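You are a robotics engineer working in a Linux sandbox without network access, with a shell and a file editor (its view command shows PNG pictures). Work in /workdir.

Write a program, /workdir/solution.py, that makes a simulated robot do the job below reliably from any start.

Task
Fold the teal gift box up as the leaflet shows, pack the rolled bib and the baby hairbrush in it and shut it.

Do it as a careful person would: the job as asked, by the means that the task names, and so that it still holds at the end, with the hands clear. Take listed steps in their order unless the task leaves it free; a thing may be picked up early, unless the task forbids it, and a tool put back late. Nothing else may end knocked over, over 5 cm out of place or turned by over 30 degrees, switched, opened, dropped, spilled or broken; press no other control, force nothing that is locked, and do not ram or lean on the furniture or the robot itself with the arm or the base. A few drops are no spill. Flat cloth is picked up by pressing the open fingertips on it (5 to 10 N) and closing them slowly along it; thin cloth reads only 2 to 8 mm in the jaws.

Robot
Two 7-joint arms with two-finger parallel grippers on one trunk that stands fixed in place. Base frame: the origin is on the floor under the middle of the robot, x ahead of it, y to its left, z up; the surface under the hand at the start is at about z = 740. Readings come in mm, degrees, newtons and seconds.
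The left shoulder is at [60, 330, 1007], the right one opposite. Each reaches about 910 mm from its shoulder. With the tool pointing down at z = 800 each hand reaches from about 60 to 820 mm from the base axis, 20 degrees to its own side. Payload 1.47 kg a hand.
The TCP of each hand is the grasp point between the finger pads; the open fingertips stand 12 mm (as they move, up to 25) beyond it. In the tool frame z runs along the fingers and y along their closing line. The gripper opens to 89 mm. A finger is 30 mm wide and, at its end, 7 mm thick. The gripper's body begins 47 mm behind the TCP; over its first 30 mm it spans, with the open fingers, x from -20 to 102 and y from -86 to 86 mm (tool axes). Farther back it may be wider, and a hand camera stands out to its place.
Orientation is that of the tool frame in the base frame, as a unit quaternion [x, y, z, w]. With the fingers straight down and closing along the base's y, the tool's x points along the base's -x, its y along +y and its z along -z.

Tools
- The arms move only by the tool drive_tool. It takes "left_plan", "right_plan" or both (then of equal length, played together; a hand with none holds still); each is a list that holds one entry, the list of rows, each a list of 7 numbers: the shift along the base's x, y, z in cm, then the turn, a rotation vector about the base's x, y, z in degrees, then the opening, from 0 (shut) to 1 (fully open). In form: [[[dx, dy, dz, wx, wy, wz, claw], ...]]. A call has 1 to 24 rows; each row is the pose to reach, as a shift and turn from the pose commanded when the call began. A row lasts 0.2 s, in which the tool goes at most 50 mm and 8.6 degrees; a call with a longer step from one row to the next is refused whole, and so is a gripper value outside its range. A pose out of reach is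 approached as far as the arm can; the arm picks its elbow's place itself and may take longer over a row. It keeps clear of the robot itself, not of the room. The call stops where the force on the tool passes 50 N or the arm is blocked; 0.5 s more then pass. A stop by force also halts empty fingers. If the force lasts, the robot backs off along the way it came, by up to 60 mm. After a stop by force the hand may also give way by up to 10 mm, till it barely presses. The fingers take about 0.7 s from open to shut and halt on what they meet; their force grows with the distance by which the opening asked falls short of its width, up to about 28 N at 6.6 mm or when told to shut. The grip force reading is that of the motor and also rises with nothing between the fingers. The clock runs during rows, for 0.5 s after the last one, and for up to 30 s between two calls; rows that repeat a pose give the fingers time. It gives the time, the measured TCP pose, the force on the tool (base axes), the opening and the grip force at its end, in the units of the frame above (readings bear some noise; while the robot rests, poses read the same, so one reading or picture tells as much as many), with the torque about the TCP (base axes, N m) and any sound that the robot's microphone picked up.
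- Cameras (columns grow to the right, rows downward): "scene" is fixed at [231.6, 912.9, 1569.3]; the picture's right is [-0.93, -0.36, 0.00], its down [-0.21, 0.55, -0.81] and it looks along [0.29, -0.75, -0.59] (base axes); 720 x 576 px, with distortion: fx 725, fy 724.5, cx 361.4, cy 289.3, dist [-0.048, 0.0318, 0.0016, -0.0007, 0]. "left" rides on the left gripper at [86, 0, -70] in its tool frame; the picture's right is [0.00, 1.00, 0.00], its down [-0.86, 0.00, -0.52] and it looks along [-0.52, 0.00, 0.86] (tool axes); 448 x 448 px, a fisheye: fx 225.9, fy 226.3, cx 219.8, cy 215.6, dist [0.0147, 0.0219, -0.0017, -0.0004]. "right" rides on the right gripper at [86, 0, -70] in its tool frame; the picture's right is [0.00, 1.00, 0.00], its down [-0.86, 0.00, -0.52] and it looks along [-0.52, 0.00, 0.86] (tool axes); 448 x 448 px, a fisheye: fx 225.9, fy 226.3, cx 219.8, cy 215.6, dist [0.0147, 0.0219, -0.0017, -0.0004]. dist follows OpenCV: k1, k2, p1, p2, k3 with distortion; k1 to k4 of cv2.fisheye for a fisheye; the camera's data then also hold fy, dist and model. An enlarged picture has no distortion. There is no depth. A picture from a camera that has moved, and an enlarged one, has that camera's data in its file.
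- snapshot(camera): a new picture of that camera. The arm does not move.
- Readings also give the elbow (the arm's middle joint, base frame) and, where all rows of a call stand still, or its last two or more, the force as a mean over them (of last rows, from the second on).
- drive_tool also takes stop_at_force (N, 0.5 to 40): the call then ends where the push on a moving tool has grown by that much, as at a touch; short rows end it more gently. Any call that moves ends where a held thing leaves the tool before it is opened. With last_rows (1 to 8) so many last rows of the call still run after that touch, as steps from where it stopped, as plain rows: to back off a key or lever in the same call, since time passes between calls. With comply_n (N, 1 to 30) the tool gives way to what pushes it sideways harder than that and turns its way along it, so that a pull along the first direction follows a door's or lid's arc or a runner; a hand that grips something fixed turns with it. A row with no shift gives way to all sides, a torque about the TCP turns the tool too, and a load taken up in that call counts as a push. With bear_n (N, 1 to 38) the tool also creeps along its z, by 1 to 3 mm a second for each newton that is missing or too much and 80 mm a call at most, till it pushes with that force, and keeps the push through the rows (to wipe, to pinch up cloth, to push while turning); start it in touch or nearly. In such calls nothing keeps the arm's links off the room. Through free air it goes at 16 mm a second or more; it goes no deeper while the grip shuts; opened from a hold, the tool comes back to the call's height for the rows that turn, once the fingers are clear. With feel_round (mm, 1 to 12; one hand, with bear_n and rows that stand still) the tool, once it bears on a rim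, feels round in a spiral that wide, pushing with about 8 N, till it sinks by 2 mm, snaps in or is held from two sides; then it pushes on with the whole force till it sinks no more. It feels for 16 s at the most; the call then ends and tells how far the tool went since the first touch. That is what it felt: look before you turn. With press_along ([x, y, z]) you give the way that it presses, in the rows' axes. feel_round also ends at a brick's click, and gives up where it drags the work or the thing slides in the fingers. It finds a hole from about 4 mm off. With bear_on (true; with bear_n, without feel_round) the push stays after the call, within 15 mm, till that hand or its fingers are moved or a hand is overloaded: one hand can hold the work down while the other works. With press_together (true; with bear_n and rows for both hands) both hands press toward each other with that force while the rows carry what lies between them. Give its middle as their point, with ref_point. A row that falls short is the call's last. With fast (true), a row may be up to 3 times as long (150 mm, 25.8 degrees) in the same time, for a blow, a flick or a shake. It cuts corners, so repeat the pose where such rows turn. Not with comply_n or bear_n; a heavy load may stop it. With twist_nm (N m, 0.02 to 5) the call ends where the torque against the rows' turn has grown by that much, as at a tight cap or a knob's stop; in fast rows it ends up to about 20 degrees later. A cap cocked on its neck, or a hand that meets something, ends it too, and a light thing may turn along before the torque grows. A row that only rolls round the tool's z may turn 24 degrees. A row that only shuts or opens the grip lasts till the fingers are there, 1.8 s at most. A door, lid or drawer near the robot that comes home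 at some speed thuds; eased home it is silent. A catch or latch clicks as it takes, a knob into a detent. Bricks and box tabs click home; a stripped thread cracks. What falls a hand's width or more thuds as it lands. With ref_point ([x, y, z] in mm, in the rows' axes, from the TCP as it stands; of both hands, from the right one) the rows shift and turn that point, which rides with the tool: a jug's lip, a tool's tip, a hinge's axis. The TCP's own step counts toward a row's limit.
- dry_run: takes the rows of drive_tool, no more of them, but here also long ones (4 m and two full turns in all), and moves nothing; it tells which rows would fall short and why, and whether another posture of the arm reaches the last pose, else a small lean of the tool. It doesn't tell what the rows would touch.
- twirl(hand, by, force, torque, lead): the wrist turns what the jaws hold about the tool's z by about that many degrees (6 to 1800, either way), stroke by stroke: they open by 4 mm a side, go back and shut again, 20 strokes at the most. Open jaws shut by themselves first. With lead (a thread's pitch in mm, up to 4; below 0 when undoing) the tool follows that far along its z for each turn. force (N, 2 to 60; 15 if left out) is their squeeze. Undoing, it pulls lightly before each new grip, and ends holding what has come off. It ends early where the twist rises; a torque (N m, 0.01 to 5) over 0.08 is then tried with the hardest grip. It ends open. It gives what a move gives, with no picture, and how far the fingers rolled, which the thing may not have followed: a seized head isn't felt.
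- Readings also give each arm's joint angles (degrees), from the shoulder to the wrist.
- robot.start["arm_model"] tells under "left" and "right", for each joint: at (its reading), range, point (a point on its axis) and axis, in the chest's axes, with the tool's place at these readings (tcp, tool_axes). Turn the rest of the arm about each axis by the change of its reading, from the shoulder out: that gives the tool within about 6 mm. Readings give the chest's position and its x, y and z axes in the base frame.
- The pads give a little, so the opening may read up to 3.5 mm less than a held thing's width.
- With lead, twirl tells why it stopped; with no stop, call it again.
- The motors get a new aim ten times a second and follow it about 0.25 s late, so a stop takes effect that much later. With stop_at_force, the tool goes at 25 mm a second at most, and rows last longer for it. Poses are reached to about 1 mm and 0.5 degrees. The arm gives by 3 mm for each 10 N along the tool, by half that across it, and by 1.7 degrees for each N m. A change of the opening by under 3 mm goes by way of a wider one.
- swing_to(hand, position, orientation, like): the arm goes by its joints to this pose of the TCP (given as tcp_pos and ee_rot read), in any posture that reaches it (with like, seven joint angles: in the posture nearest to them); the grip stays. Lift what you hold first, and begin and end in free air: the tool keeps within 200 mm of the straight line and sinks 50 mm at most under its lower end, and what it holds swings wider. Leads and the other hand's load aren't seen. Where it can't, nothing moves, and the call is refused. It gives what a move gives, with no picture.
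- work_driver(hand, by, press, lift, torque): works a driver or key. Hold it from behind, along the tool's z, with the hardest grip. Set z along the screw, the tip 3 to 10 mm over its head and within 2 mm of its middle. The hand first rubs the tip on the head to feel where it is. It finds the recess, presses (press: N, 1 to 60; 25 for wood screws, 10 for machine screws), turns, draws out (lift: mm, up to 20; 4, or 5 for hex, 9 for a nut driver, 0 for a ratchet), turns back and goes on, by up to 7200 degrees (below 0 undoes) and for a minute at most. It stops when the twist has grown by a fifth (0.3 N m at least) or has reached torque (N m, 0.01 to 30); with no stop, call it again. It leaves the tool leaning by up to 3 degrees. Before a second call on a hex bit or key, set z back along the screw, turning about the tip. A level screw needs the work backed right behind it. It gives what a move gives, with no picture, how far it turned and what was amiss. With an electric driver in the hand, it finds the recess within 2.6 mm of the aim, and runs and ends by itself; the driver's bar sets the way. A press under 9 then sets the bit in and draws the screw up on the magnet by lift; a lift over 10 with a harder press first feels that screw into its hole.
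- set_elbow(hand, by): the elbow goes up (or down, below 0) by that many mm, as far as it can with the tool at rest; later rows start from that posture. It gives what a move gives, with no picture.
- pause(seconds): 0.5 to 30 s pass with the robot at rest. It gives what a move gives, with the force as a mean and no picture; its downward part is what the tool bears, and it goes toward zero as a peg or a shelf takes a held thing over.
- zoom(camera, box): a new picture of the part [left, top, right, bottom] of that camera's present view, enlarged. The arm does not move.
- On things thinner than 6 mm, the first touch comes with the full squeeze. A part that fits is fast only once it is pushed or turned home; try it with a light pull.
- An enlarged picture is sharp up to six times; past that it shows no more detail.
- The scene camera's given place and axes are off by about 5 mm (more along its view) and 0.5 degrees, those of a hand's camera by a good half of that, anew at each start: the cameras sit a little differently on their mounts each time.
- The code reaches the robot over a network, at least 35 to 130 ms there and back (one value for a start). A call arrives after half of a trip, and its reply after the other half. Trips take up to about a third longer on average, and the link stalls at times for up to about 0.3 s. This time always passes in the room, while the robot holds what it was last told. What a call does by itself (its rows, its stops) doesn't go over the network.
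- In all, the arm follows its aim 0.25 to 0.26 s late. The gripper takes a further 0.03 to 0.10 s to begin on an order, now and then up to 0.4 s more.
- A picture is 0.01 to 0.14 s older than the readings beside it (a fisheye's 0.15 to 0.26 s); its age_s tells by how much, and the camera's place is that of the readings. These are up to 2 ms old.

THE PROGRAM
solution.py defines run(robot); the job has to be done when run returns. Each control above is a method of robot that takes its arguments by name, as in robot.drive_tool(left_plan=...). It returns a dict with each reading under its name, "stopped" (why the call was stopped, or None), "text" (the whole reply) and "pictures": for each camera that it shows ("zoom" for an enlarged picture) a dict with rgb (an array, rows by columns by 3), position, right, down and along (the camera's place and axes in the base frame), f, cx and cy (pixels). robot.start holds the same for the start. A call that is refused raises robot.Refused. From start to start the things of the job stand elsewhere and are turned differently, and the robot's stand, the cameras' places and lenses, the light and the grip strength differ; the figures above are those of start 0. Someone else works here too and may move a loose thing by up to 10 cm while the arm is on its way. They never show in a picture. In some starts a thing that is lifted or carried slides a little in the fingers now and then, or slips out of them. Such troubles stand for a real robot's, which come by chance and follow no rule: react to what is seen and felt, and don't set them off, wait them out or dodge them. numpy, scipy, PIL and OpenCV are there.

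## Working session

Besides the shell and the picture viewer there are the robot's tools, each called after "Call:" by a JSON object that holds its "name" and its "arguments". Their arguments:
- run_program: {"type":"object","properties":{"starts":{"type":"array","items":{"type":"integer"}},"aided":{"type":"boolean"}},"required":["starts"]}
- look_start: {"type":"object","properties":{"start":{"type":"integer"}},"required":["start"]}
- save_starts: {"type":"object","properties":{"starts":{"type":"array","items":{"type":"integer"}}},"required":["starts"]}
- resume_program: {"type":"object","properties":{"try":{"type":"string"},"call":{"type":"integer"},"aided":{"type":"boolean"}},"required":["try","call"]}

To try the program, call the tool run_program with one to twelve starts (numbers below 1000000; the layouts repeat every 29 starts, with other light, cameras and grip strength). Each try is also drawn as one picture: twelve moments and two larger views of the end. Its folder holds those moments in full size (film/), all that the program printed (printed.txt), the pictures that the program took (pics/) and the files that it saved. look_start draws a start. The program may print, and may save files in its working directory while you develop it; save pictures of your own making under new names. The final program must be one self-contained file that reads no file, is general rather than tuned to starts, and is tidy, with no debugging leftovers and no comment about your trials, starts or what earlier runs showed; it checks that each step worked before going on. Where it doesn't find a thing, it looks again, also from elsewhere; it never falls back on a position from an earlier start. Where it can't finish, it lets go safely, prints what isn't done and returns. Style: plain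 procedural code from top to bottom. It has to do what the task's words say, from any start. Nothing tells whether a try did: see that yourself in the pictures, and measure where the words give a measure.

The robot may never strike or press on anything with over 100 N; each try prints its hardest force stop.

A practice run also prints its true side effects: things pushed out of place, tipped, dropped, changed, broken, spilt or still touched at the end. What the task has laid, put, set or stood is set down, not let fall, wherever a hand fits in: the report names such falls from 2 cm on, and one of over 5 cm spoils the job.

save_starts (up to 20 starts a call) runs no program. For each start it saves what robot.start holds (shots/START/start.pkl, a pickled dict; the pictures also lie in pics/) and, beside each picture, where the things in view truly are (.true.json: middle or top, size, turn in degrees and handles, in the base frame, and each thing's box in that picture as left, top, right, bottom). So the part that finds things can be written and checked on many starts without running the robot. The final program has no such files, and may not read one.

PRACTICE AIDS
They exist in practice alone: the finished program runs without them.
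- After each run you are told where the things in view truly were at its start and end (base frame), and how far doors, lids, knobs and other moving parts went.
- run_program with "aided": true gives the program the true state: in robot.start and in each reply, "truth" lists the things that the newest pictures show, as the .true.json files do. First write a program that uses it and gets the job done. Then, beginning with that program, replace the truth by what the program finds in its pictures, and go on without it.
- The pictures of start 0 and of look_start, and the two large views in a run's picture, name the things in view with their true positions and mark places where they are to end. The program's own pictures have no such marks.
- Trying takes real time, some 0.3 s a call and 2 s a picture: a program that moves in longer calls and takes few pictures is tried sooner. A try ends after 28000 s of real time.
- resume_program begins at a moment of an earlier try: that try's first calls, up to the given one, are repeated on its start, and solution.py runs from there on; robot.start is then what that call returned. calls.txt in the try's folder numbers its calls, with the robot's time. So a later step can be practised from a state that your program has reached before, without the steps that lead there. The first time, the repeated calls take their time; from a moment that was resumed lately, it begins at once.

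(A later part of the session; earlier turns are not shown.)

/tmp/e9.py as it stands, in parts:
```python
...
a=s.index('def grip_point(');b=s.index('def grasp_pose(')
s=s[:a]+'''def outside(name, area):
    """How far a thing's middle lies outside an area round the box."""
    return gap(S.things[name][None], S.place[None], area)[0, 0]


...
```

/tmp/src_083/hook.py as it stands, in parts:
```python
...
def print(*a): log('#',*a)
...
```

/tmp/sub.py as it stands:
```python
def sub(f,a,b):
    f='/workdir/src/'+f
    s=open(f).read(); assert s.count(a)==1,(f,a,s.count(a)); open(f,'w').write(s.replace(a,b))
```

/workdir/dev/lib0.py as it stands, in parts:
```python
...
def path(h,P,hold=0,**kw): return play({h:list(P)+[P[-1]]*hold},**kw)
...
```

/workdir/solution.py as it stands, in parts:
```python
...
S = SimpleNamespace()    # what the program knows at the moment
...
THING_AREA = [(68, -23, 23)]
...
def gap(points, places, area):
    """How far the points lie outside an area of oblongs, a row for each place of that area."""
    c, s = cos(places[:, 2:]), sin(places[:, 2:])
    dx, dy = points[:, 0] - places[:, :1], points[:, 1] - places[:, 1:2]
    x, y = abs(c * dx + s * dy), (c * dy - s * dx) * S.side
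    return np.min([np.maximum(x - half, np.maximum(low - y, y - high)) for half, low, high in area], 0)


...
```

```bash
cd /workdir; cat src/p4.py
```

```text
# ---------------------------------------------------------------- folding

def edge_at(angle, length):
    """Where a panel's lower outer corner is, out from its hinge and above the table."""
    return vec(length * cos(angle) + 1.5 * sin(angle), 1.5 + length * sin(angle) - 1.5 * cos(angle))


def lift_edge(hand, at, out, length, torque, end, springy=16, push=16, rise=0):
    """Start a flat panel's fold: a finger pushes on its cut edge toward the hinge and climbs,
    so that friction takes the edge along. at(out, up) gives the finger's pose. The wall on
    which the panel hangs may rise with it by an angle."""
    holder, touch, trim = S.pin.hand, length + 6, 0

    def leaning(n):
        return {hand: loaded(hand, at(touch - trim, 0), Z * 2 + out * n), holder: pinning(-out * n * .7)}

    move({hand: [at(touch + 9, 90), at(touch + 9, 3)]}, free=True)
    for _ in range(3):
        move({hand: [at(touch + 7, 1), at(touch + 6, 0), loaded(hand, at(touch + 5, 0), Z * 2),
                     loaded(hand, at(touch + 2, 0), Z * 2 + out), leaning(2)[hand]], holder: pinning()})
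        move(leaning(push * .6), step=2, hold=2)
        trim += np.clip((push * .6 - force(hand) @ out) / 1.4, -4, 4)
        move(leaning(push), step=2, hold=2)
        reached = 0
        for angles in ([0, 1, 2, 4, 6, 9, 12, 16, 20, 25, 30], np.linspace(30, end, 7)[1:]):
            paths = {hand: [], holder: []}
            for angle in angles:
                wall = np.interp(angle, [24, 42], [0, rise])
                effort = push * (1 - wall / 33)
                slant = wall + angle - np.degrees(np.arcsin(torque * min(1, angle / springy) / effort / length))
                load = effort * (out * cos(slant) + Z * sin(slant))
                u, z = edge_at(wall + angle, length) + 53 * vec(cos(wall) - 1, sin(wall)) - (0, .6 * wall)
                paths[hand].append(loaded(hand, at(u + 6 - trim - sin(angle), z), load))
                paths[holder].append(pinning(-out * (load @ out) * .7))
            move(paths, hold=2)
            if force(hand) @ unit(load) < 4:
                break
            reached = angles[-1]
        move({hand: [at(touch - trim + 8, z - 5), at(touch - trim + 16, 4)], holder: pinning()},
             step=15, free=True)
        if reached:
            return


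def fold_panel(name, y, length, torque, end, dwell, enough):
    """Crease a panel that lies flat by bending it to end, so that it springs back to enough."""
    hand, out = other(S.pin.hand), PANELS[name].outward
    hinge = vec(PANELS[name].hinge[0], y, 0)

    def at(u, z):
        if name == "flap":
            return pose(hinge + out * (u + 9) + Z * z, -Z, out)
        return finger(hinge + out * u + Z * z, outward(hand), 20)

    def pushing(angle):
        u, z = edge_at(angle, np.interp(angle, [80, 110], [length, length - 11]))
        load = out / max(z, 18) if angle < 60 else (out * sin(angle) - Z * cos(angle)) / np.hypot(u, z)
        return loaded(hand, at(u + np.interp(angle, [60, 85], [12, 6]),
                               max(3, z - np.interp(angle, [60, 85, 110], [15, 11, 0]))), load * torque)

    if S.folds.get(name, 0) < 14:
        lift_edge(hand, at, out, length, torque, 48)
    else:
        move({hand: [at(length + 22, 90), at(length + 22, 4)]}, free=True)
    move({hand: [pushing(15)] * 3 + [pushing(angle) for angle in (22, 30, 37, 44, 52, 60)]}, hold=2)
    move({hand: [pushing(angle) for angle in (*range(70, end - 5, 10), end - 4, end)]}, hold=2)
    wait(dwell)
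    clear = max(24, edge_at(end * .45, length)[0] + 14)
    move({hand: [pushing(angle) for angle in range(end - 20, min(90, end - 45), -15)]
          + [at(clear, 47), at(clear, 100)]}, free=True)
    inspect(name)
    if S.folds[name] < enough:
        raise Hitch(f"the {name} stays at only {S.folds[name]:.0f} degrees")


def fold_side(sx):
    pin(S.L, (0, 6, 3))
    fold_panel(END[sx] + " side", -6, 53, 170, 148, 7, 70)


def fold_wing(sx):
    pin(S.F, (0, 200, 3), 22)
    fold_panel(END[sx] + " wing", 215, 45, 150, 162, 3, 80)


def fold_flap():
    """The flap is creased only lightly: its spring against the front wall keeps the lid shut."""
    pin(S.F, (0, 200, 3), 22)
    fold_panel("flap", 272.5, 45, 200, 102, 3, 42)


def sweep_ear(hand, sx, start, end, dwell):
    """Turn an ear of a standing side inward with a finger, from the angle start to end."""
    out = outward(hand)

    def at(angle, clearance=0, up=0):
        along, behind = out * cos(angle) - X * sx * sin(angle), out * sin(angle) + X * sx * cos(angle)
        radius = np.interp(angle, [20, 45, 90, 145], [49, 44, 41, 36])
        half_finger = max(15 * abs(behind[1]) + 6 * abs(behind[0]), 7 * abs(behind[1]) + 13 * abs(behind[0]))
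        return finger(X * sx * 98 + out * 73.4 + along * radius + behind * (1.5 + half_finger + clearance)
                      + Z * (up + np.interp(angle, [-20, 45, 90], [4, 10, 12])), out, 20)

    move({hand: [at(start, 14, 70), at(start, 14)]}, free=True)
    angles = (-20, -10, 0, 10, 20, 30, 45, 60, 75, 90, 105, 120, 135, 148, (148 + end) / 2, end)
    move({hand: [at(angle) for angle in angles if angle >= start]}, hold=1)
    wait(dwell)
    move({hand: [at(angle) for angle in (150, 130, 110, 90, 70)] + [at(65, up=70)]}, free=True)


def fold_ear(sx, wall):
    hand = S.F if wall == "front" else S.L
    name = f"{END[sx]} {wall} ear"
    pin(other(hand), (0, 6 if wall == "front" else -6, 3))
    sweep_ear(hand, sx, -20, 148, 2)
    S.folds[name] = 80
    inspect(name)
    if S.folds[name] < 45 or S.folds[END[sx] + " side"] < 68:
        raise Hitch(f"the {name} still stands out")
    S.folds[name] = 80


def curl_inner_wall():
    """Crease the top of the front wall while that still lies flat; standing, it has no room for it.
    Of the two hinges there, the inner one takes the crease if the wall rises a little with them."""
    pin(S.L, (0, 35, 3))
    hand, torque = S.F, 225

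    def at(u, z):
        return pose((0, -85.5 - u, z), -Z, -Y)

    def chain(wall, top, length=50):
        bend = wall + top - min(top / 2, 20)
        return (53 * vec(cos(wall), sin(wall)) + 7 * vec(cos(bend), sin(bend)) + edge_at(wall + top, length))

    def on_edge(wall, top):
        u, z = chain(wall, top)
        return loaded(hand, at(u + 6, max(2, z - 14)), -Y * torque / max(z, 35) * min(1, top / 30))

    def on_face(wall, top):
        u, z = chain(wall, top, 36)
        return loaded(hand, at(u + 6, z), -(Y * sin(wall + top) + Z * cos(wall + top)) * torque / 43)

    if S.folds.get("wall top", 0) < 12:
        lift_edge(hand, lambda u, z: at(u + 56.5, z), -Y, 53.5, torque, 54, 28, 14, 13)
    else:
        move({hand: [at(132, 90), at(132, 4)]}, free=True)
    move({hand: [on_edge(0, 12), on_edge(2, 22), on_edge(6, 32), on_edge(10, 42)], S.L: pinning(Y * 3)},
         step=6, hold=1)
    move({hand: [on_edge(10, 55), on_edge(10, 68), on_face(10, 80)]}, step=6, hold=1)
    move({hand: [on_face(8, 95), on_face(5, 110), on_face(0, 125)], S.L: pinning()}, step=6, hold=1)
    move({hand: [on_face(0, top) for top in (140, 155, 165)]}, step=6, hold=1)
    wait(6)
    move({hand: [on_face(0, top) for top in (145, 125, 105, 85)] + [at(85, 50), at(85, 95)]}, free=True)
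    S.folds["inner wall"] = 6
    inspect("wall top")
    if S.folds["wall top"] < 66:
        raise Hitch("the inner wall does not stand up")


def straighten_side(sx):
    def at(x, z):
        return pose((sx * (x + 15), -50, z), -Z, X)

    move({S.F: [pose((0, -120, 100), -Z, X), at(118, 90), at(118, 38), at(104, 38)]}, free=True)
    move({S.F: at(96.5, 38)}, step=3, hold=2)
    move({S.F: [at(118, 38), at(118, 90)]}, free=True)


def astride(y, z, opening, tilt):
    """The open front hand with its outer fingertip at y, z."""
    return pose(vec(0, y, z) + opening / 2 * vec(0, cos(tilt), sin(tilt)), lean(-Y, tilt), X, opening)


def stand_front_up():
    """Lift the front wall by the inner wall, then push it upright with the outer finger."""
    def holding(angle, opening, up=0):
        along = lean(Y, angle / 2)
        return pose(vec(0, -76.5 - 53 * cos(angle), 1.5 + 53 * sin(angle)) - along * (32 + up), along, X, opening)

    def pushing(angle, opening=88):
        tilt = np.interp(angle, [20, 60], [15, 30])
        radius, drop = np.interp(angle, [15, 60], [53, 42]), np.interp(angle, [15, 60], [11, 0])
        y = -76.5 - radius * cos(angle) - 1.5 * sin(angle) + drop * tan(tilt) / 2
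        return loaded(S.F, astride(y, 1.5 + radius * sin(angle) - drop, opening, tilt),
                      -4 * (Y * sin(angle) + Z * cos(angle)))

    travel({S.F: pose((0, -130, 170), -Z, X)})
    start = min(55, S.folds.get("front wall", 0) - 15)
    if start < 10:
        for sx in END:
            straighten_side(sx)
        move({S.F: [holding(0, 50, 50), holding(0, 50)]})
        move({S.F: holding(0, 0)}, hold=4)
        move({S.F: [holding(angle, 0) for angle in (4, 10, 18, 26, 34, 40)]}, hold=3)
        move({S.F: [holding(30, 0), holding(20, 0)]})
        move({S.F: astride(-155, 40, 88, 5)}, step=8)
        move({S.F: astride(-138, 4, 88, 15)}, step=10)
    else:
        move({S.F: [lifted(pushing(start), 70), pushing(start)]}, step=20)
    move({S.F: [pushing(angle) for angle in (15, 22, 30, 38, 46, 54, 62, 68, 74) if angle > start]},
         step=8, hold=1)
    move({S.F: [pushing(78, opening) for opening in (75, 60, 48)]}, step=8, hold=2)


def roll_inner_wall():
    """Turn the inner wall down with the inner finger and pinch it flat; True if that worked.
    Its tabs scrape over the floor, so the hand pulls as well, and rocks to ease the friction."""
    for stage in ((-85, 36, 46, 25), (-84, 32, 44, 21), (-83, 27, 42, 16), (-81, 21, 37, 9), (-80, 14, 31, 0)):
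        move({S.F: loaded(S.F, astride(*stage), Z * 4)}, step=4, turn_step=3, hold=1)
        if np.linalg.norm(force(S.F)) > 30:
            return False
    move({S.F: astride(-82, 6, 30, -2)}, step=4, hold=1)
    move({S.F: S.aim[S.F]._replace(opening=0)}, hold=3)
    for tilt in (-2, 7) * 5:
        pinch = astride(-78, 6, max(9, width(S.F) - 4), tilt)._replace(opening=0)
        move({S.F: loaded(S.F, pinch, Y * 18 - Z * 3), S.L: pinning(Z * 6 - Y * 12)},
             step=5, turn_step=3, hold=2)
        if width(S.F) < 12:
            break
    move({S.F: astride(-78, 6, width(S.F), 0)._replace(opening=0), S.L: pinning()}, step=5, hold=2)
    return width(S.F) < 12


def lock_front():
    """Stand the front wall up and roll the inner wall over the ears till its tabs click into the slots."""
    pin(S.L, (0, 35, 3))
    move({S.L: pinning()}, hold=1, bear_n=S.pin.push - 2, bear_on=True, press_along=[0, 0, -1])
    stand_front_up()
    flat = roll_inner_wall()
    move({S.F: lifted(S.aim[S.F], 2)._replace(opening=45)}, hold=2)
    move({S.F: lifted(S.aim[S.F], 75)}, free=True)
    if flat and S.clicks < 2:
        seat = finger((0, -75, 56), -Y, 0)
        travel({S.F: lifted(seat, 25)})
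        move({S.F: [seat, loaded(S.F, seat, Z * 15)]}, step=5, hold=3)
        move({S.F: [seat, lifted(seat, 25)]}, step=15, free=True)
    S.folds.update({"front wall": 90, "wall top": 85, "inner wall": 95 if flat else 40})
    inspect("front wall")
    if not (flat and S.clicks and S.folds["front wall"] > 62):
        raise Hitch("the tabs did not click into their slots")
    S.folds.update({name: 89.5 for name in S.folds if "side" in name or "front" in name})
    S.locked = True


# ---------------------------------------------------------------- packing and shutting

def packed(name):
    """Whether a thing lies flat in the box, clear of where the wings and the flap come down."""
    half_length, half_width = {"bib": (65, 23), "brush": (67, 18)}[name]
    outline = to_box(placed(rim(half_length, half_width, 0, squareness=.5), S.things[name][None], 1)[0])
    return underside(S.fallen.get(name, FLAT), 0)[2] < 20 and np.all(abs(outline[:, :2] - (0, 2)) < (85, 56))


def turn_box(angle, shift=(0, 0)):
    """Take the box by its front wall and turn it on the table. With the leaning lid toward
    the robot, the things go in low over the sides instead of high over the lid."""
    def gripping(opening, up=0):
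        return pose((0, -73, 34 + up), -Z, X, opening)

    goal = S.bench + (*shift, angle * S.side)
    unpin()
    see_box(overview())
    travel({S.L: base_pose(vec(500, goal[1] + 280 * S.side, S.table + 240), -Z, Y * S.side),
            S.F: gripping(32, 45)})
    if move({S.F: gripping(32)}, step=15, stop_at_force=6):
        raise Hitch("a finger came down on the box")
    move({S.F: gripping(0)}, hold=3)
    if not 5 < width(S.F) < 16:
        raise Hitch("the front wall is not between the fingers")
    way = []
    for place in np.linspace(S.place, goal, 20)[1:]:
        S.place = place
        way.append(gripping(0))
    move({S.F: way}, hold=1)
    move({S.F: gripping(32)}, hold=2)
    move({S.F: gripping(32, 45)}, free=True)
    see_box(overview())
    if np.linalg.norm(S.place - goal) > 15:
        raise Hitch("the box did not follow the hand")


def pack(name, y):
    def look_round():
        views = overview()
        see_box(views)
        if name in S.fallen:
            see_fallen(name, views)

    look_round()
    hover_over(name)
    if S.failures > 1 and packed(name):
        return
    if S.fallen.get(name) == FLAT and 0 < outside(name, BOX_AREA) < 60:
        away = (S.place - S.bench)[:2] + 70 * unit((S.place - S.things[name])[:2])
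        turn_box(90, np.clip(away, (-40, -75), (25, 75)))   # makes room for the fingers
    bring_near(name)
    carry(name, vec(*to_base((0, y, 0))[:2], S.place[2]), 3)
    look_round()
    if not packed(name):
        raise Hitch(f"the {name} does not lie well in the box")


def brace_front():
    """Lay the finger's slanting end on the front wall's outer edge: it holds the box down and back."""
    pin(S.F, (0, -78, 50), 18)


def pushing_lid(angle, deeper=0):
    """A finger on the lid's outside, with the lid at this angle from upright."""
    tilt, radius = np.interp(angle, [30, 66], [25, 0]), np.interp(angle, [0, 40], [95, 52])
    normal, lid = Y * cos(angle) + Z * sin(angle), Z * cos(angle) - Y * sin(angle)
    if angle >= 0:
        spot = vec(0, 76.5, 54.5) + lid * radius
    elif angle >= -25:
        spot = vec(0, 76.5, 1.5) + lid * np.interp(angle, [-25, 0], [174, 53 + radius])
    else:
        spot = vec(0, 76.5, 1.5) + lid * 196 + lean(Y, tilt) * 22
    tip = spot + normal * (1.5 - deeper) + (Y * cos(tilt) - Z * sin(tilt)) * 15
    return loaded(S.L, pose(tip, lean(Y, tilt), Y), normal * 200 / radius * (angle > 0))


def push_lid(*angles, step):
    move({S.L: [pushing_lid(angle) for angle in angles]}, step=step, hold=1)
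    if np.linalg.norm(force(S.L)) > 20:
        raise Hitch("the lid is jammed")


def stand_lid_up():
    """Get behind the leaning lid and push it upright, and the back wall with it."""
    angles = [angle for angle in range(-80, 1, 10) if angle > S.folds["back wall"] - 112]
    behind = pushing_lid(angles[0])
    travel({S.L: behind._replace(at=behind.at + box_axes(S.place) @ Y * 35)})
    push_lid(*angles, step=20)


def haul_lid():
    """Lift the lid off the table by a wing, which creases the back wall's foot."""
    def holding(angle, opening, up=0):
        along = lean(Y, 22 - .7 * angle)
        lid, inward = Y * cos(angle) + Z * sin(angle), Z * cos(angle) - Y * sin(angle)
        return pose(vec(-91, 76.5, 1.5) + lid * 140 + inward * 20 - along * up, along, Y, opening)

    move({S.L: [holding(0, 45, 80), holding(0, 45)]})
    move({S.L: holding(0, 0)}, hold=4)
    if width(S.L) < 1.5:
        raise Hitch("the wing is not between the fingers")
    move({S.L: [holding(angle, 0) for angle in np.linspace(0, 62, 12)[1:]]}, hold=2)
    wait(4)
    move({S.L: holding(62, 45)}, hold=2)
    move({S.L: [holding(62, 45, 50), finger((0, 250, 230), Y)]}, free=True)
    S.folds["back wall"] = 18
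    see_box([look(S.L)], "back wall")
    if S.folds["back wall"] < 9:
        raise Hitch("the lid fell back onto the table")


def raise_back():
    """Turn the back ears well in and fold the back wall up against them. Let go, it leans back."""
    brace_front()
    if S.folds.get("back wall", 0) < 9:
        for sx in END:
            sweep_ear(S.L, sx, 60, 164, 3)
            S.folds[END[sx] + " back ear"] = 95
        haul_lid()
    stand_lid_up()
    wait(3)
    move({S.L: [pushing_lid(angle) for angle in range(-10, -61, -10)]
          + [finger((0, 320, 80), Y), finger((0, 300, 230), Y)]}, step=25, free=True)
    S.folds["back wall"] = 38
    inspect("back wall", "lid")
    if S.folds["back wall"] < 22:
        raise Hitch("the back wall has not taken its crease")


def lid_gap():
    """Look by how many degrees the lid falls short of being shut."""
    def cost(state):
        return misfit(views, state) - (state["back wall"] + state["lid"]) / 4

    unpin()
    views = overview()
    states = [{"back wall": wall, "lid": lid, "flap": np.interp(wall + lid, [145, 155, 180], [60, 112, 88])}
              for wall in (*range(30, 81, 10), 89) for lid in (*range(0, 81, 10), 85, 91)]
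    S.folds.update(min(states, key=cost))
    fit_box(views, ["back wall", "lid", "flap"])
    S.folds.update(min(states, key=cost))
    return 180 - S.folds["back wall"] - S.folds["lid"]


def tuck_lid():
    """One hand pushes the lid over while the other backs the box and tucks the flap in."""
    def tucking(y, z, tilt=15):
        return pose(vec(0, y, z) - (Y * cos(tilt) + Z * sin(tilt)) * 15, lean(-Y, tilt), -Y)

    brace_front()
    stand_lid_up()
    push_lid(10, 20, 30, 40, 48, step=20)
    brace, S.pin = S.pin.pose, None
    move({S.F: [brace, lifted(brace, 3), tucking(-96, 52, 25)]}, step=8, hold=1)
    move({S.F: [tucking(-94, 42, 25), tucking(-79, 35, 25)]}, step=5)
    push_lid(53, 58, 62, 66, step=8)
    move({S.F: [tucking(-105, 60, 20), tucking(-102, 76)]}, step=20)
    for y, z in ((-90, 73), (-82, 70), (-74, 68), (-64, 67)):
        move({S.F: loaded(S.F, tucking(y, z), -Y * 3)}, step=4, hold=1)
    for angle, y in ((70, -64), (74, -64), (78, -64), (81, -66), (84, -69)):
        move({S.F: loaded(S.F, tucking(y, 67), -Y * 3)})
        push_lid(angle, step=2)
    move({S.F: [tucking(-110, 75), tucking(-105, 40, 25), tucking(-79, 35, 25)]}, step=12)


def shut_lid():
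    if lid_gap() > 25:
        tuck_lid()
    else:
        see_box([look(hand) for hand in HANDS])
        travel({S.L: lifted(pushing_lid(66), 25)})
    push_lid(84, 87, 90, step=2)
    move({S.L: lifted(S.aim[S.L], -np.clip(1.5 * (fingertip(S.L)[2] - 55.5), 0, 6))}, step=2)
    wait(5)
    move({S.L: [pushing_lid(90, -6), pushing_lid(90, -60)]}, step=8, free=True)
    wait(3)
    if lid_gap() > 7:
        raise Hitch("the lid stands open")


# ---------------------------------------------------------------- the job

def back_off():
    """Put down what is held, let go of the card and lift both hands clear."""
    if S.pin and pins(S.pin.hand) and force(S.pin.hand)[2] > 8:
        move({S.pin.hand: S.pin.pose}, step=8)
    S.pin = None
    slipped = S.held and width(S.held.hand) < .5 * GRIPS[S.held.name][1] and S.held.hand
    if slipped:
        S.things[S.held.name][:2], S.fallen[S.held.name] = measured(slipped).at[:2], FLAT
        S.held = None
    if S.held:
        hand, origin = S.held.hand, S.held.origin
        move({hand: lifted(S.aim[hand], origin.at[2] + CARRY - S.aim[hand].at[2])})
        set_down(origin)
    for hand in HANDS:
        if S.aim[hand].opening < width(hand) - 1.5:
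            move({hand: measured(hand)._replace(opening=width(hand) + 16)}, hold=3)
    for hand in sorted(HANDS, key=lambda hand: -measured(hand).at[2]):
        up = lifted(measured(hand), max(0, S.table + 250 - measured(hand).at[2]))
        aside = np.clip(200 - up.at[1] * SIDEWAYS[hand], 0, 90) * SIDEWAYS[hand]
        move({hand: [reachable(hand, p) for p in (up, up._replace(at=up.at + Y * aside))]}, step=25, free=True)
    if slipped:
        note_things([look(slipped)])


def attempt(what, step, arguments):
    for S.failures in range(6):
        try:
            step(*arguments)
            return True
        except (Hitch, S.robot.Refused) as hitch:
            print(f"Could not {what}: {hitch}")
        for _ in range(3):
            try:
                back_off()
                break
            except (Hitch, S.robot.Refused) as hitch:
                print(f"While backing off: {hitch}")
    return False


STEPS = [
    ("find the blank, the bib and the hairbrush", survey),
    ("bring the blank and the things within reach", arrange),
    ("fold the far side up", fold_side, 1),
    ("fold the near side up", fold_side, -1),
    ("turn the far front ear in", fold_ear, 1, "front"),
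    ("turn the near front ear in", fold_ear, -1, "front"),
    ("turn the far back ear in", fold_ear, 1, "back"),
    ("turn the near back ear in", fold_ear, -1, "back"),
    ("crease the top of the front wall", curl_inner_wall),
    ("fold the front wall up and lock it", lock_front),
    ("fold the lid's flap", fold_flap),
    ("fold the lid's far wing", fold_wing, 1),
    ("fold the lid's near wing", fold_wing, -1),
    ("fold the back wall up", raise_back),
    ("turn the lid out of the way", turn_box, 90),
    ("pack the bib", pack, "bib", 28),
    ("pack the hairbrush", pack, "brush", -26),
    ("turn the box back", turn_box, 0),
    ("shut the lid", shut_lid)]


def run(robot):
    begin(robot)
    for number, (what, step, *arguments) in enumerate(STEPS):
        if not attempt(what, step, arguments):
            print("Not done: " + "; ".join(entry[0] for entry in STEPS[number:]))
            return
    print("The box is folded, packed and shut.")
```

```bash
cd /workdir; cat src/p[0-9].py > solution.py; python3 -m py_compile solution.py; wc solution.py; awk 'length>115{print FILENAME": "FNR": "length}' solution.py; python3 -m pyflakes solution.py 2>&1 | head; python3 - <<'E'
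import re,ast
src=open('/workdir/solution.py').read()
t=ast.parse(src)
names=[n.name for n in t.body if isinstance(n,(ast.FunctionDef,ast.ClassDef))]+[x.id for n in t.body if isinstance(n,ast.Assign) for tt in n.targets for x in ast.walk(tt) if isinstance(x,ast.Name)]
for n in names:
    c=len(re.findall(r'\b'+n+r'\b',src))
    if c<2: print('unused',n)
print(sorted(set(re.findall(r'S\.(\w+)',src))))
E
grep -n "truth\|open(\|pickle\|start 0\|trial" solution.py; cat src/hook.py | head -100
```

```text
 1579  9493 71485 solution.py
solution.py: 926: 117
python3.13: No module named pyflakes
unused run
['F', 'L', 'aim', 'bench', 'clicks', 'clutter', 'edge', 'failures', 'fallen', 'folds', 'held', 'items', 'last', 'locked', 'mounts', 'pin', 'place', 'robot', 'side', 'table', 'things']

import builtins, pickle, sys, traceback, base64
np.set_printoptions(precision=1, suppress=True, linewidth=200)
def vlog(*a):
    with open('verbose.txt','a') as f: builtins.print(*a,file=f)
def log(*a):
    vlog(*a)
    with open('log.txt','a') as f: builtins.print(*a,file=f)
def print(*a): log('#',*a)
TR={}
def truth():
    for t in S.last.get('truth',[]) or []: TR[t['name'].replace('teal gift box ','')]=t
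    return TR
def short(k): return k if k=='lid' else ''.join(w[0] for w in k.split())
def tname(k):
    n,f=('left','right') if S.side>0 else ('right','left')
    return k.replace('near',n).replace('far',f).replace('wing','lid wing').replace('flap','lid flap')
def tstate():
    T=truth();b=T.get('teal gift box')
    if not b: return ''
    return '|box %.0f %.0f %.0f y%.1f t%.0f '%(*to_box(b['centre']),(b['yaw']-S.place[2]+90)%180-90,b['tilt'])+' '.join('%s=%.0f'%(short(k),T[tname(k)]['now']) for k in PANELS if tname(k) in T and abs(T[tname(k)].get('now',0))>1.5)
_drive=drive
def drive(rows,options):
    try: return _drive(rows,options)
    finally:
        for l in S.last['text'].split('\n'):
            if 'reach' in l: log('   !',l[:5],l[-110:])
            elif 'hear' in l: log('   !',l[:130])
            elif ('stopped' in l and 'as was asked' not in l): (vlog if 'left the tool' in l else log)('   !',l[:130])
        if 'blocked' in S.last['text']: vlog(S.last['text'])
        f=sys._getframe(2)
        if f.f_code.co_name in('travel','push_lid'): f=f.f_back
        s='%s:%d t%.0f'%(f.f_code.co_name,f.f_lineno,S.last['time_s'])
        for h in (S.F,S.L):
            s+='|%s %.1f %.1f %.1f F %.0f %.0f %.0f'%('F' if h==S.F else 'L',*fingertip(h),*force(h))+(' w%.1f'%width(h) if width(h)>1 else '')
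        if S.held:
            t=truth().get({'bib':'rolled bib','brush':'baby hairbrush'}[S.held.name])
            if t: s+='|held %.0f %.0f %.0f t%.0f g%.0f'%(*to_box(t['centre']),t['tilt'],S.last[S.held.hand+'_grip_force'])
        vlog(s,tstate())
        with open('joints.txt','a') as jf: builtins.print(s.split('|')[0],'n',max(map(len,rows.values())),*['%s %s el %s aim-meas %s'%(h[0],np.round(S.last[h+'_joint angles']).astype(int),np.round(S.last[h+'_elbow']).astype(int),S.aim[h].at-measured(h).at) for h in rows],file=jf)
def look(hand):
    r=S.robot.snapshot(camera=hand);S.last['truth']=r.get('truth',[]);truth()
    S.npic=getattr(S,'npic',0)+1
    return make_view(hand,r['pictures'][hand],S.last)
_fit=fit_box
def fit_box(views,loose=(),calibrate=False):
    n=_fit(views,loose,calibrate);T=truth();b=T.get('teal gift box')
    f=sys._getframe(1)
    while f.f_code.co_name in('see_box','inspect','overview'): f=f.f_back
    s='  see(%s) t%.0f %s n%d mis %s'%(f.f_code.co_name,S.last['time_s'],S.place,n,' '.join('%.0f/%.0f'%tuple(mismatch(v,S.folds)[::2]) for v in views))
    if b: s+=' err %.1f %.1f y%.1f'%(*-to_box(b['centre'])[:2],-((b['yaw']-S.place[2]+90)%180-90))
    log(s,' '.join('%s=%.0f'%(short(k),S.folds[k])+('/%.0f'%T[tname(k)]['now'] if tname(k) in T else '') for k in loose))
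    return n
_ft=find_thing;SC=[]
def find_thing(name,views,near,rest):
    r=_ft(name,views,near,rest);SC.append('%.2f'%r[1]);return r
_ss=see_fallen
def see_fallen(name,views):
    SC.clear();_ss(name,views);log('  slope',name,S.fallen[name],S.things[name],*SC)
_st=see_thing
def see_thing(name,views,near=None):
    SC.clear();ok=_st(name,views,near);t=truth().get({'bib':'rolled bib','brush':'baby hairbrush'}[name]);p=S.things.get(name)
    log('  find',name,ok,p,S.fallen.get(name,''),*SC[:7],*([] if t is None or p is None else ['err',p[:2]-t['centre'][:2],'%.0f'%((p[2]-t['yaw']+90)%180-90),'tilt %.0f'%t['tilt']]))
    return ok
_lg=lid_gap
def lid_gap():
    g=_lg();log('  lid gap',g,S.folds['back wall'],S.folds['lid'],tstate());return g
_cp=choose_place
def choose_place():
    r=_cp();log('  choose',*r,'edge',S.edge[0],S.edge[1].round(3),len(S.clutter));return r
_att=attempt
def attempt(what,step,arguments):
    n=[e[0] for e in STEPS].index(what)
    st={k:v for k,v in vars(S).items() if k not in('robot','last')};st['start']={k:S.robot.start[k] for k in('arm_model','chest axes','chest position')}
    st['aim']={h:tuple(p) for h,p in S.aim.items()}
    if S.pin: st['pin']=SimpleNamespace(**{**vars(S.pin),'pose':tuple(S.pin.pose)})
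    pickle.dump((S.last['time_s'],st,TR),open('state%d.pkl'%n,'wb'))
    log('==',n,what,'t%.1f'%S.last['time_s'],tstate())
    try: return _att(what,step,arguments)
    except Exception: log(traceback.format_exc());return False
def resume(robot,blob,first,last=99):
    t,st,tr=pickle.loads(base64.b64decode(blob));TR.update(tr)
    S.locked=False;S.robot,S.last=robot,robot.start;robot.start.update(st.pop('start'));vars(S).update(st)
    S.aim={h:Pose(*p) for h,p in S.aim.items()}
    if not hasattr(S,'fallen'): S.fallen={}
    if not hasattr(S,'bench'): S.bench=S.place.copy()
    if S.pin: S.pin.pose=Pose(*S.pin.pose)
    for what,step,*a in STEPS[first:last]:
        if not attempt(what,step,a): break
    log('== end',tstate())
_run=run
def run(robot):
    _run(robot);log('== end t%.0f'%S.last['time_s'],tstate())
```

```bash
cd /workdir; sed -n 920,932p solution.py; ls pics | head -30; ls tmp | grep -i leaf; ls runs | head -20
```

```text
    spots = grid(np.arange(300, 740, 20), start[1] + spread(300, 20), [0, -45, 45])
    outlines = placed(rim(72, 45, 0, squareness=.3), spots, 1)
    points = outlines.reshape(-1, 3)
    room = np.minimum(gap(points, box_places, WORK_AREA).min(0), past_edge(points))
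    for place in [place for thing, place in S.things.items() if thing != name]:
        room = np.minimum(room, gap(points, place[None], THING_AREA)[0])
    room = np.minimum(room.reshape(len(spots), -1).min(1), gap(S.clutter, spots, THING_AREA).min(1, initial=99) - 15)
    far = reach_short(nearer_hand(start), spots) + 20
    cost = (np.linalg.norm(spots[:, :2] - start[:2], axis=1) + abs(spots[:, 2]) / 3
            + 3 * np.maximum(0, 20 - room) + 1000 * ((room < 0) | (far > 0)))
    if cost.min() > 1000:
        raise Hitch(f"there is no free spot for the {name}")
    return spots[np.argmin(cost)]
003_start5
004_start8
005_start0
006_start0
007_start0
008_start0
009_start0
010_start0
011_start0
012_start0
013_start0
014_start0
015_start0
016_start0
017_start0
018_start0
019_start0
020_start0
021_start0
022_start0
```

```bash
cd /workdir; ls runs | head -3; ls runs/00[12]* 2>/dev/null| head -30; ls runs/003_start5 runs/003_start5/pics | head -40
```

```text
003_start5
004_start8
005_start0
runs/003_start5:
calls.txt
film
film.png
pics
printed.txt
solution.py

runs/003_start5/pics:
000_left.json
000_left.png
000_right.json
000_right.png
000_scene.json
000_scene.png
001_zoom.json
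001_zoom.png
002_zoom.json
002_zoom.png
003_zoom.json
003_zoom.png
004_zoom.json
004_zoom.png
005_zoom.json
005_zoom.png
006_zoom.json
006_zoom.png
007_zoom.json
007_zoom.png
008_zoom.json
008_zoom.png
```

```bash
cd /workdir; ls runs/003_start5/pics/*.png runs/004_start8/pics/*.png | tr '\n' ' '; python3 - <<'E'
from PIL import Image
import glob
fs=sorted(glob.glob('/workdir/runs/004_start8/pics/*.png'))
print(len(fs))
ims=[Image.open(f).convert('RGB').resize((300,300)) for f in fs[:16]]
W=Image.new('RGB',(1200,300*((len(ims)+3)//4)))
for i,m in enumerate(ims): W.paste(m,(300*(i%4),300*(i//4)))
W.save('/workdir/tmp/a.png')
E
```

```text
runs/003_start5/pics/000_left.png runs/003_start5/pics/000_right.png runs/003_start5/pics/000_scene.png runs/003_start5/pics/001_zoom.png runs/003_start5/pics/002_zoom.png runs/003_start5/pics/003_zoom.png runs/003_start5/pics/004_zoom.png runs/003_start5/pics/005_zoom.png runs/003_start5/pics/006_zoom.png runs/003_start5/pics/007_zoom.png runs/003_start5/pics/008_zoom.png runs/004_start8/pics/000_left.png runs/004_start8/pics/000_right.png runs/004_start8/pics/000_scene.png runs/004_start8/pics/004_zoom.png runs/004_start8/pics/006_zoom.png runs/004_start8/pics/008_zoom.png runs/004_start8/pics/010_zoom.png runs/004_start8/pics/013_zoom.png 8
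```

View /workdir/tmp/a.png

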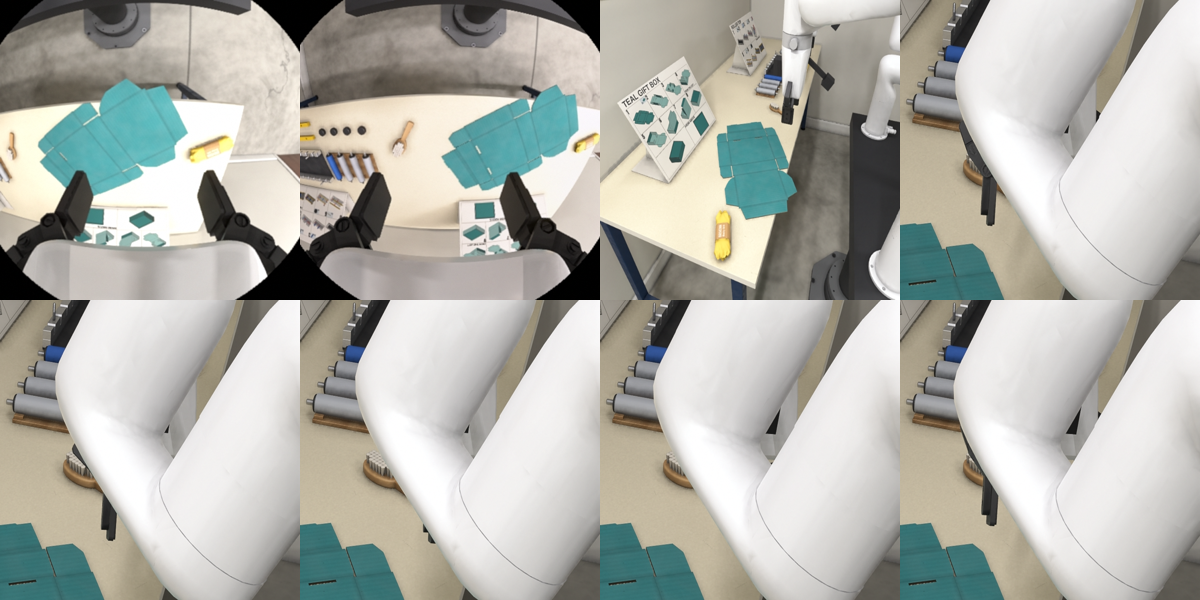

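```bash
cd /workdir; python3 - <<'E'
from PIL import Image
import glob
fs=sorted(glob.glob('/workdir/runs/003_start5/pics/*zoom.png'))
ims=[Image.open(f).convert('RGB').resize((300,260)) for f in fs[:8]]
W=Image.new('RGB',(1200,520))
for i,m in enumerate(ims): W.paste(m,(300*(i%4),260*(i//4)))
W.save('/workdir/tmp/a.png')
E
```

```text
(no output)
```

View /workdir/tmp/a.png

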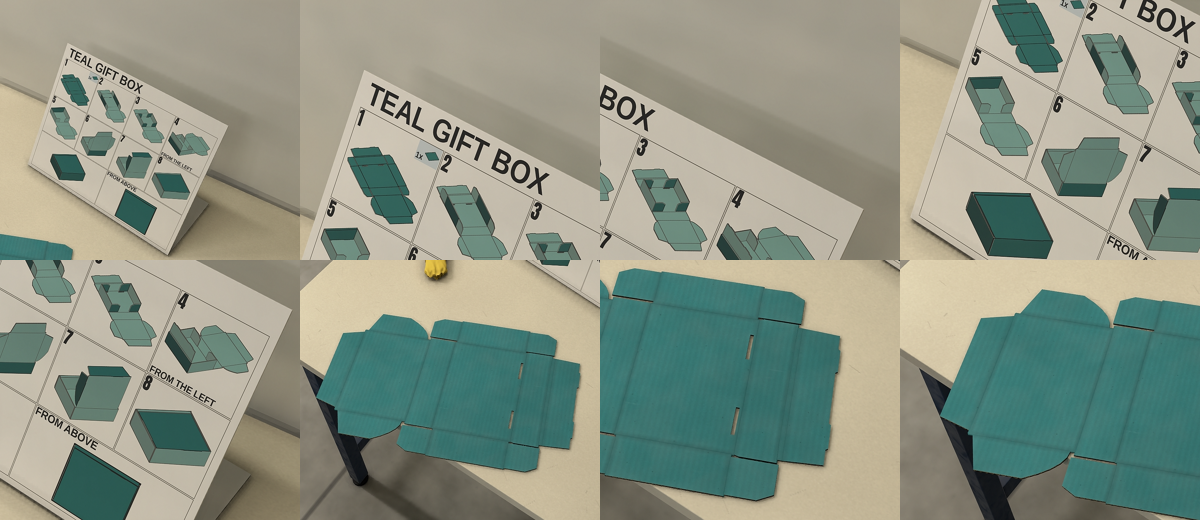

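```bash
cd /workdir; python3 - <<'E'
import sys; sys.path.insert(0,'/tmp')
from sub import sub
sub('p3.py','''    room = np.minimum(room.reshape(len(spots), -1).min(1), gap(S.clutter, spots, THING_AREA).min(1, initial=99) - 15)
''','''    room = np.minimum(room.reshape(len(spots), -1).min(1),
                      gap(S.clutter, spots, THING_AREA).min(1, initial=99) - 15)
''')
E
cat src/p[0-9].py > solution.py; python3 -m py_compile solution.py; awk 'length>115{print FILENAME": "FNR": "length}' solution.py; rm -rf /tmp/src_086; cp -r src /tmp/src_086; md5sum solution.py
```

```text
f7995851b29e125980b6880eb87d80be  solution.py
```

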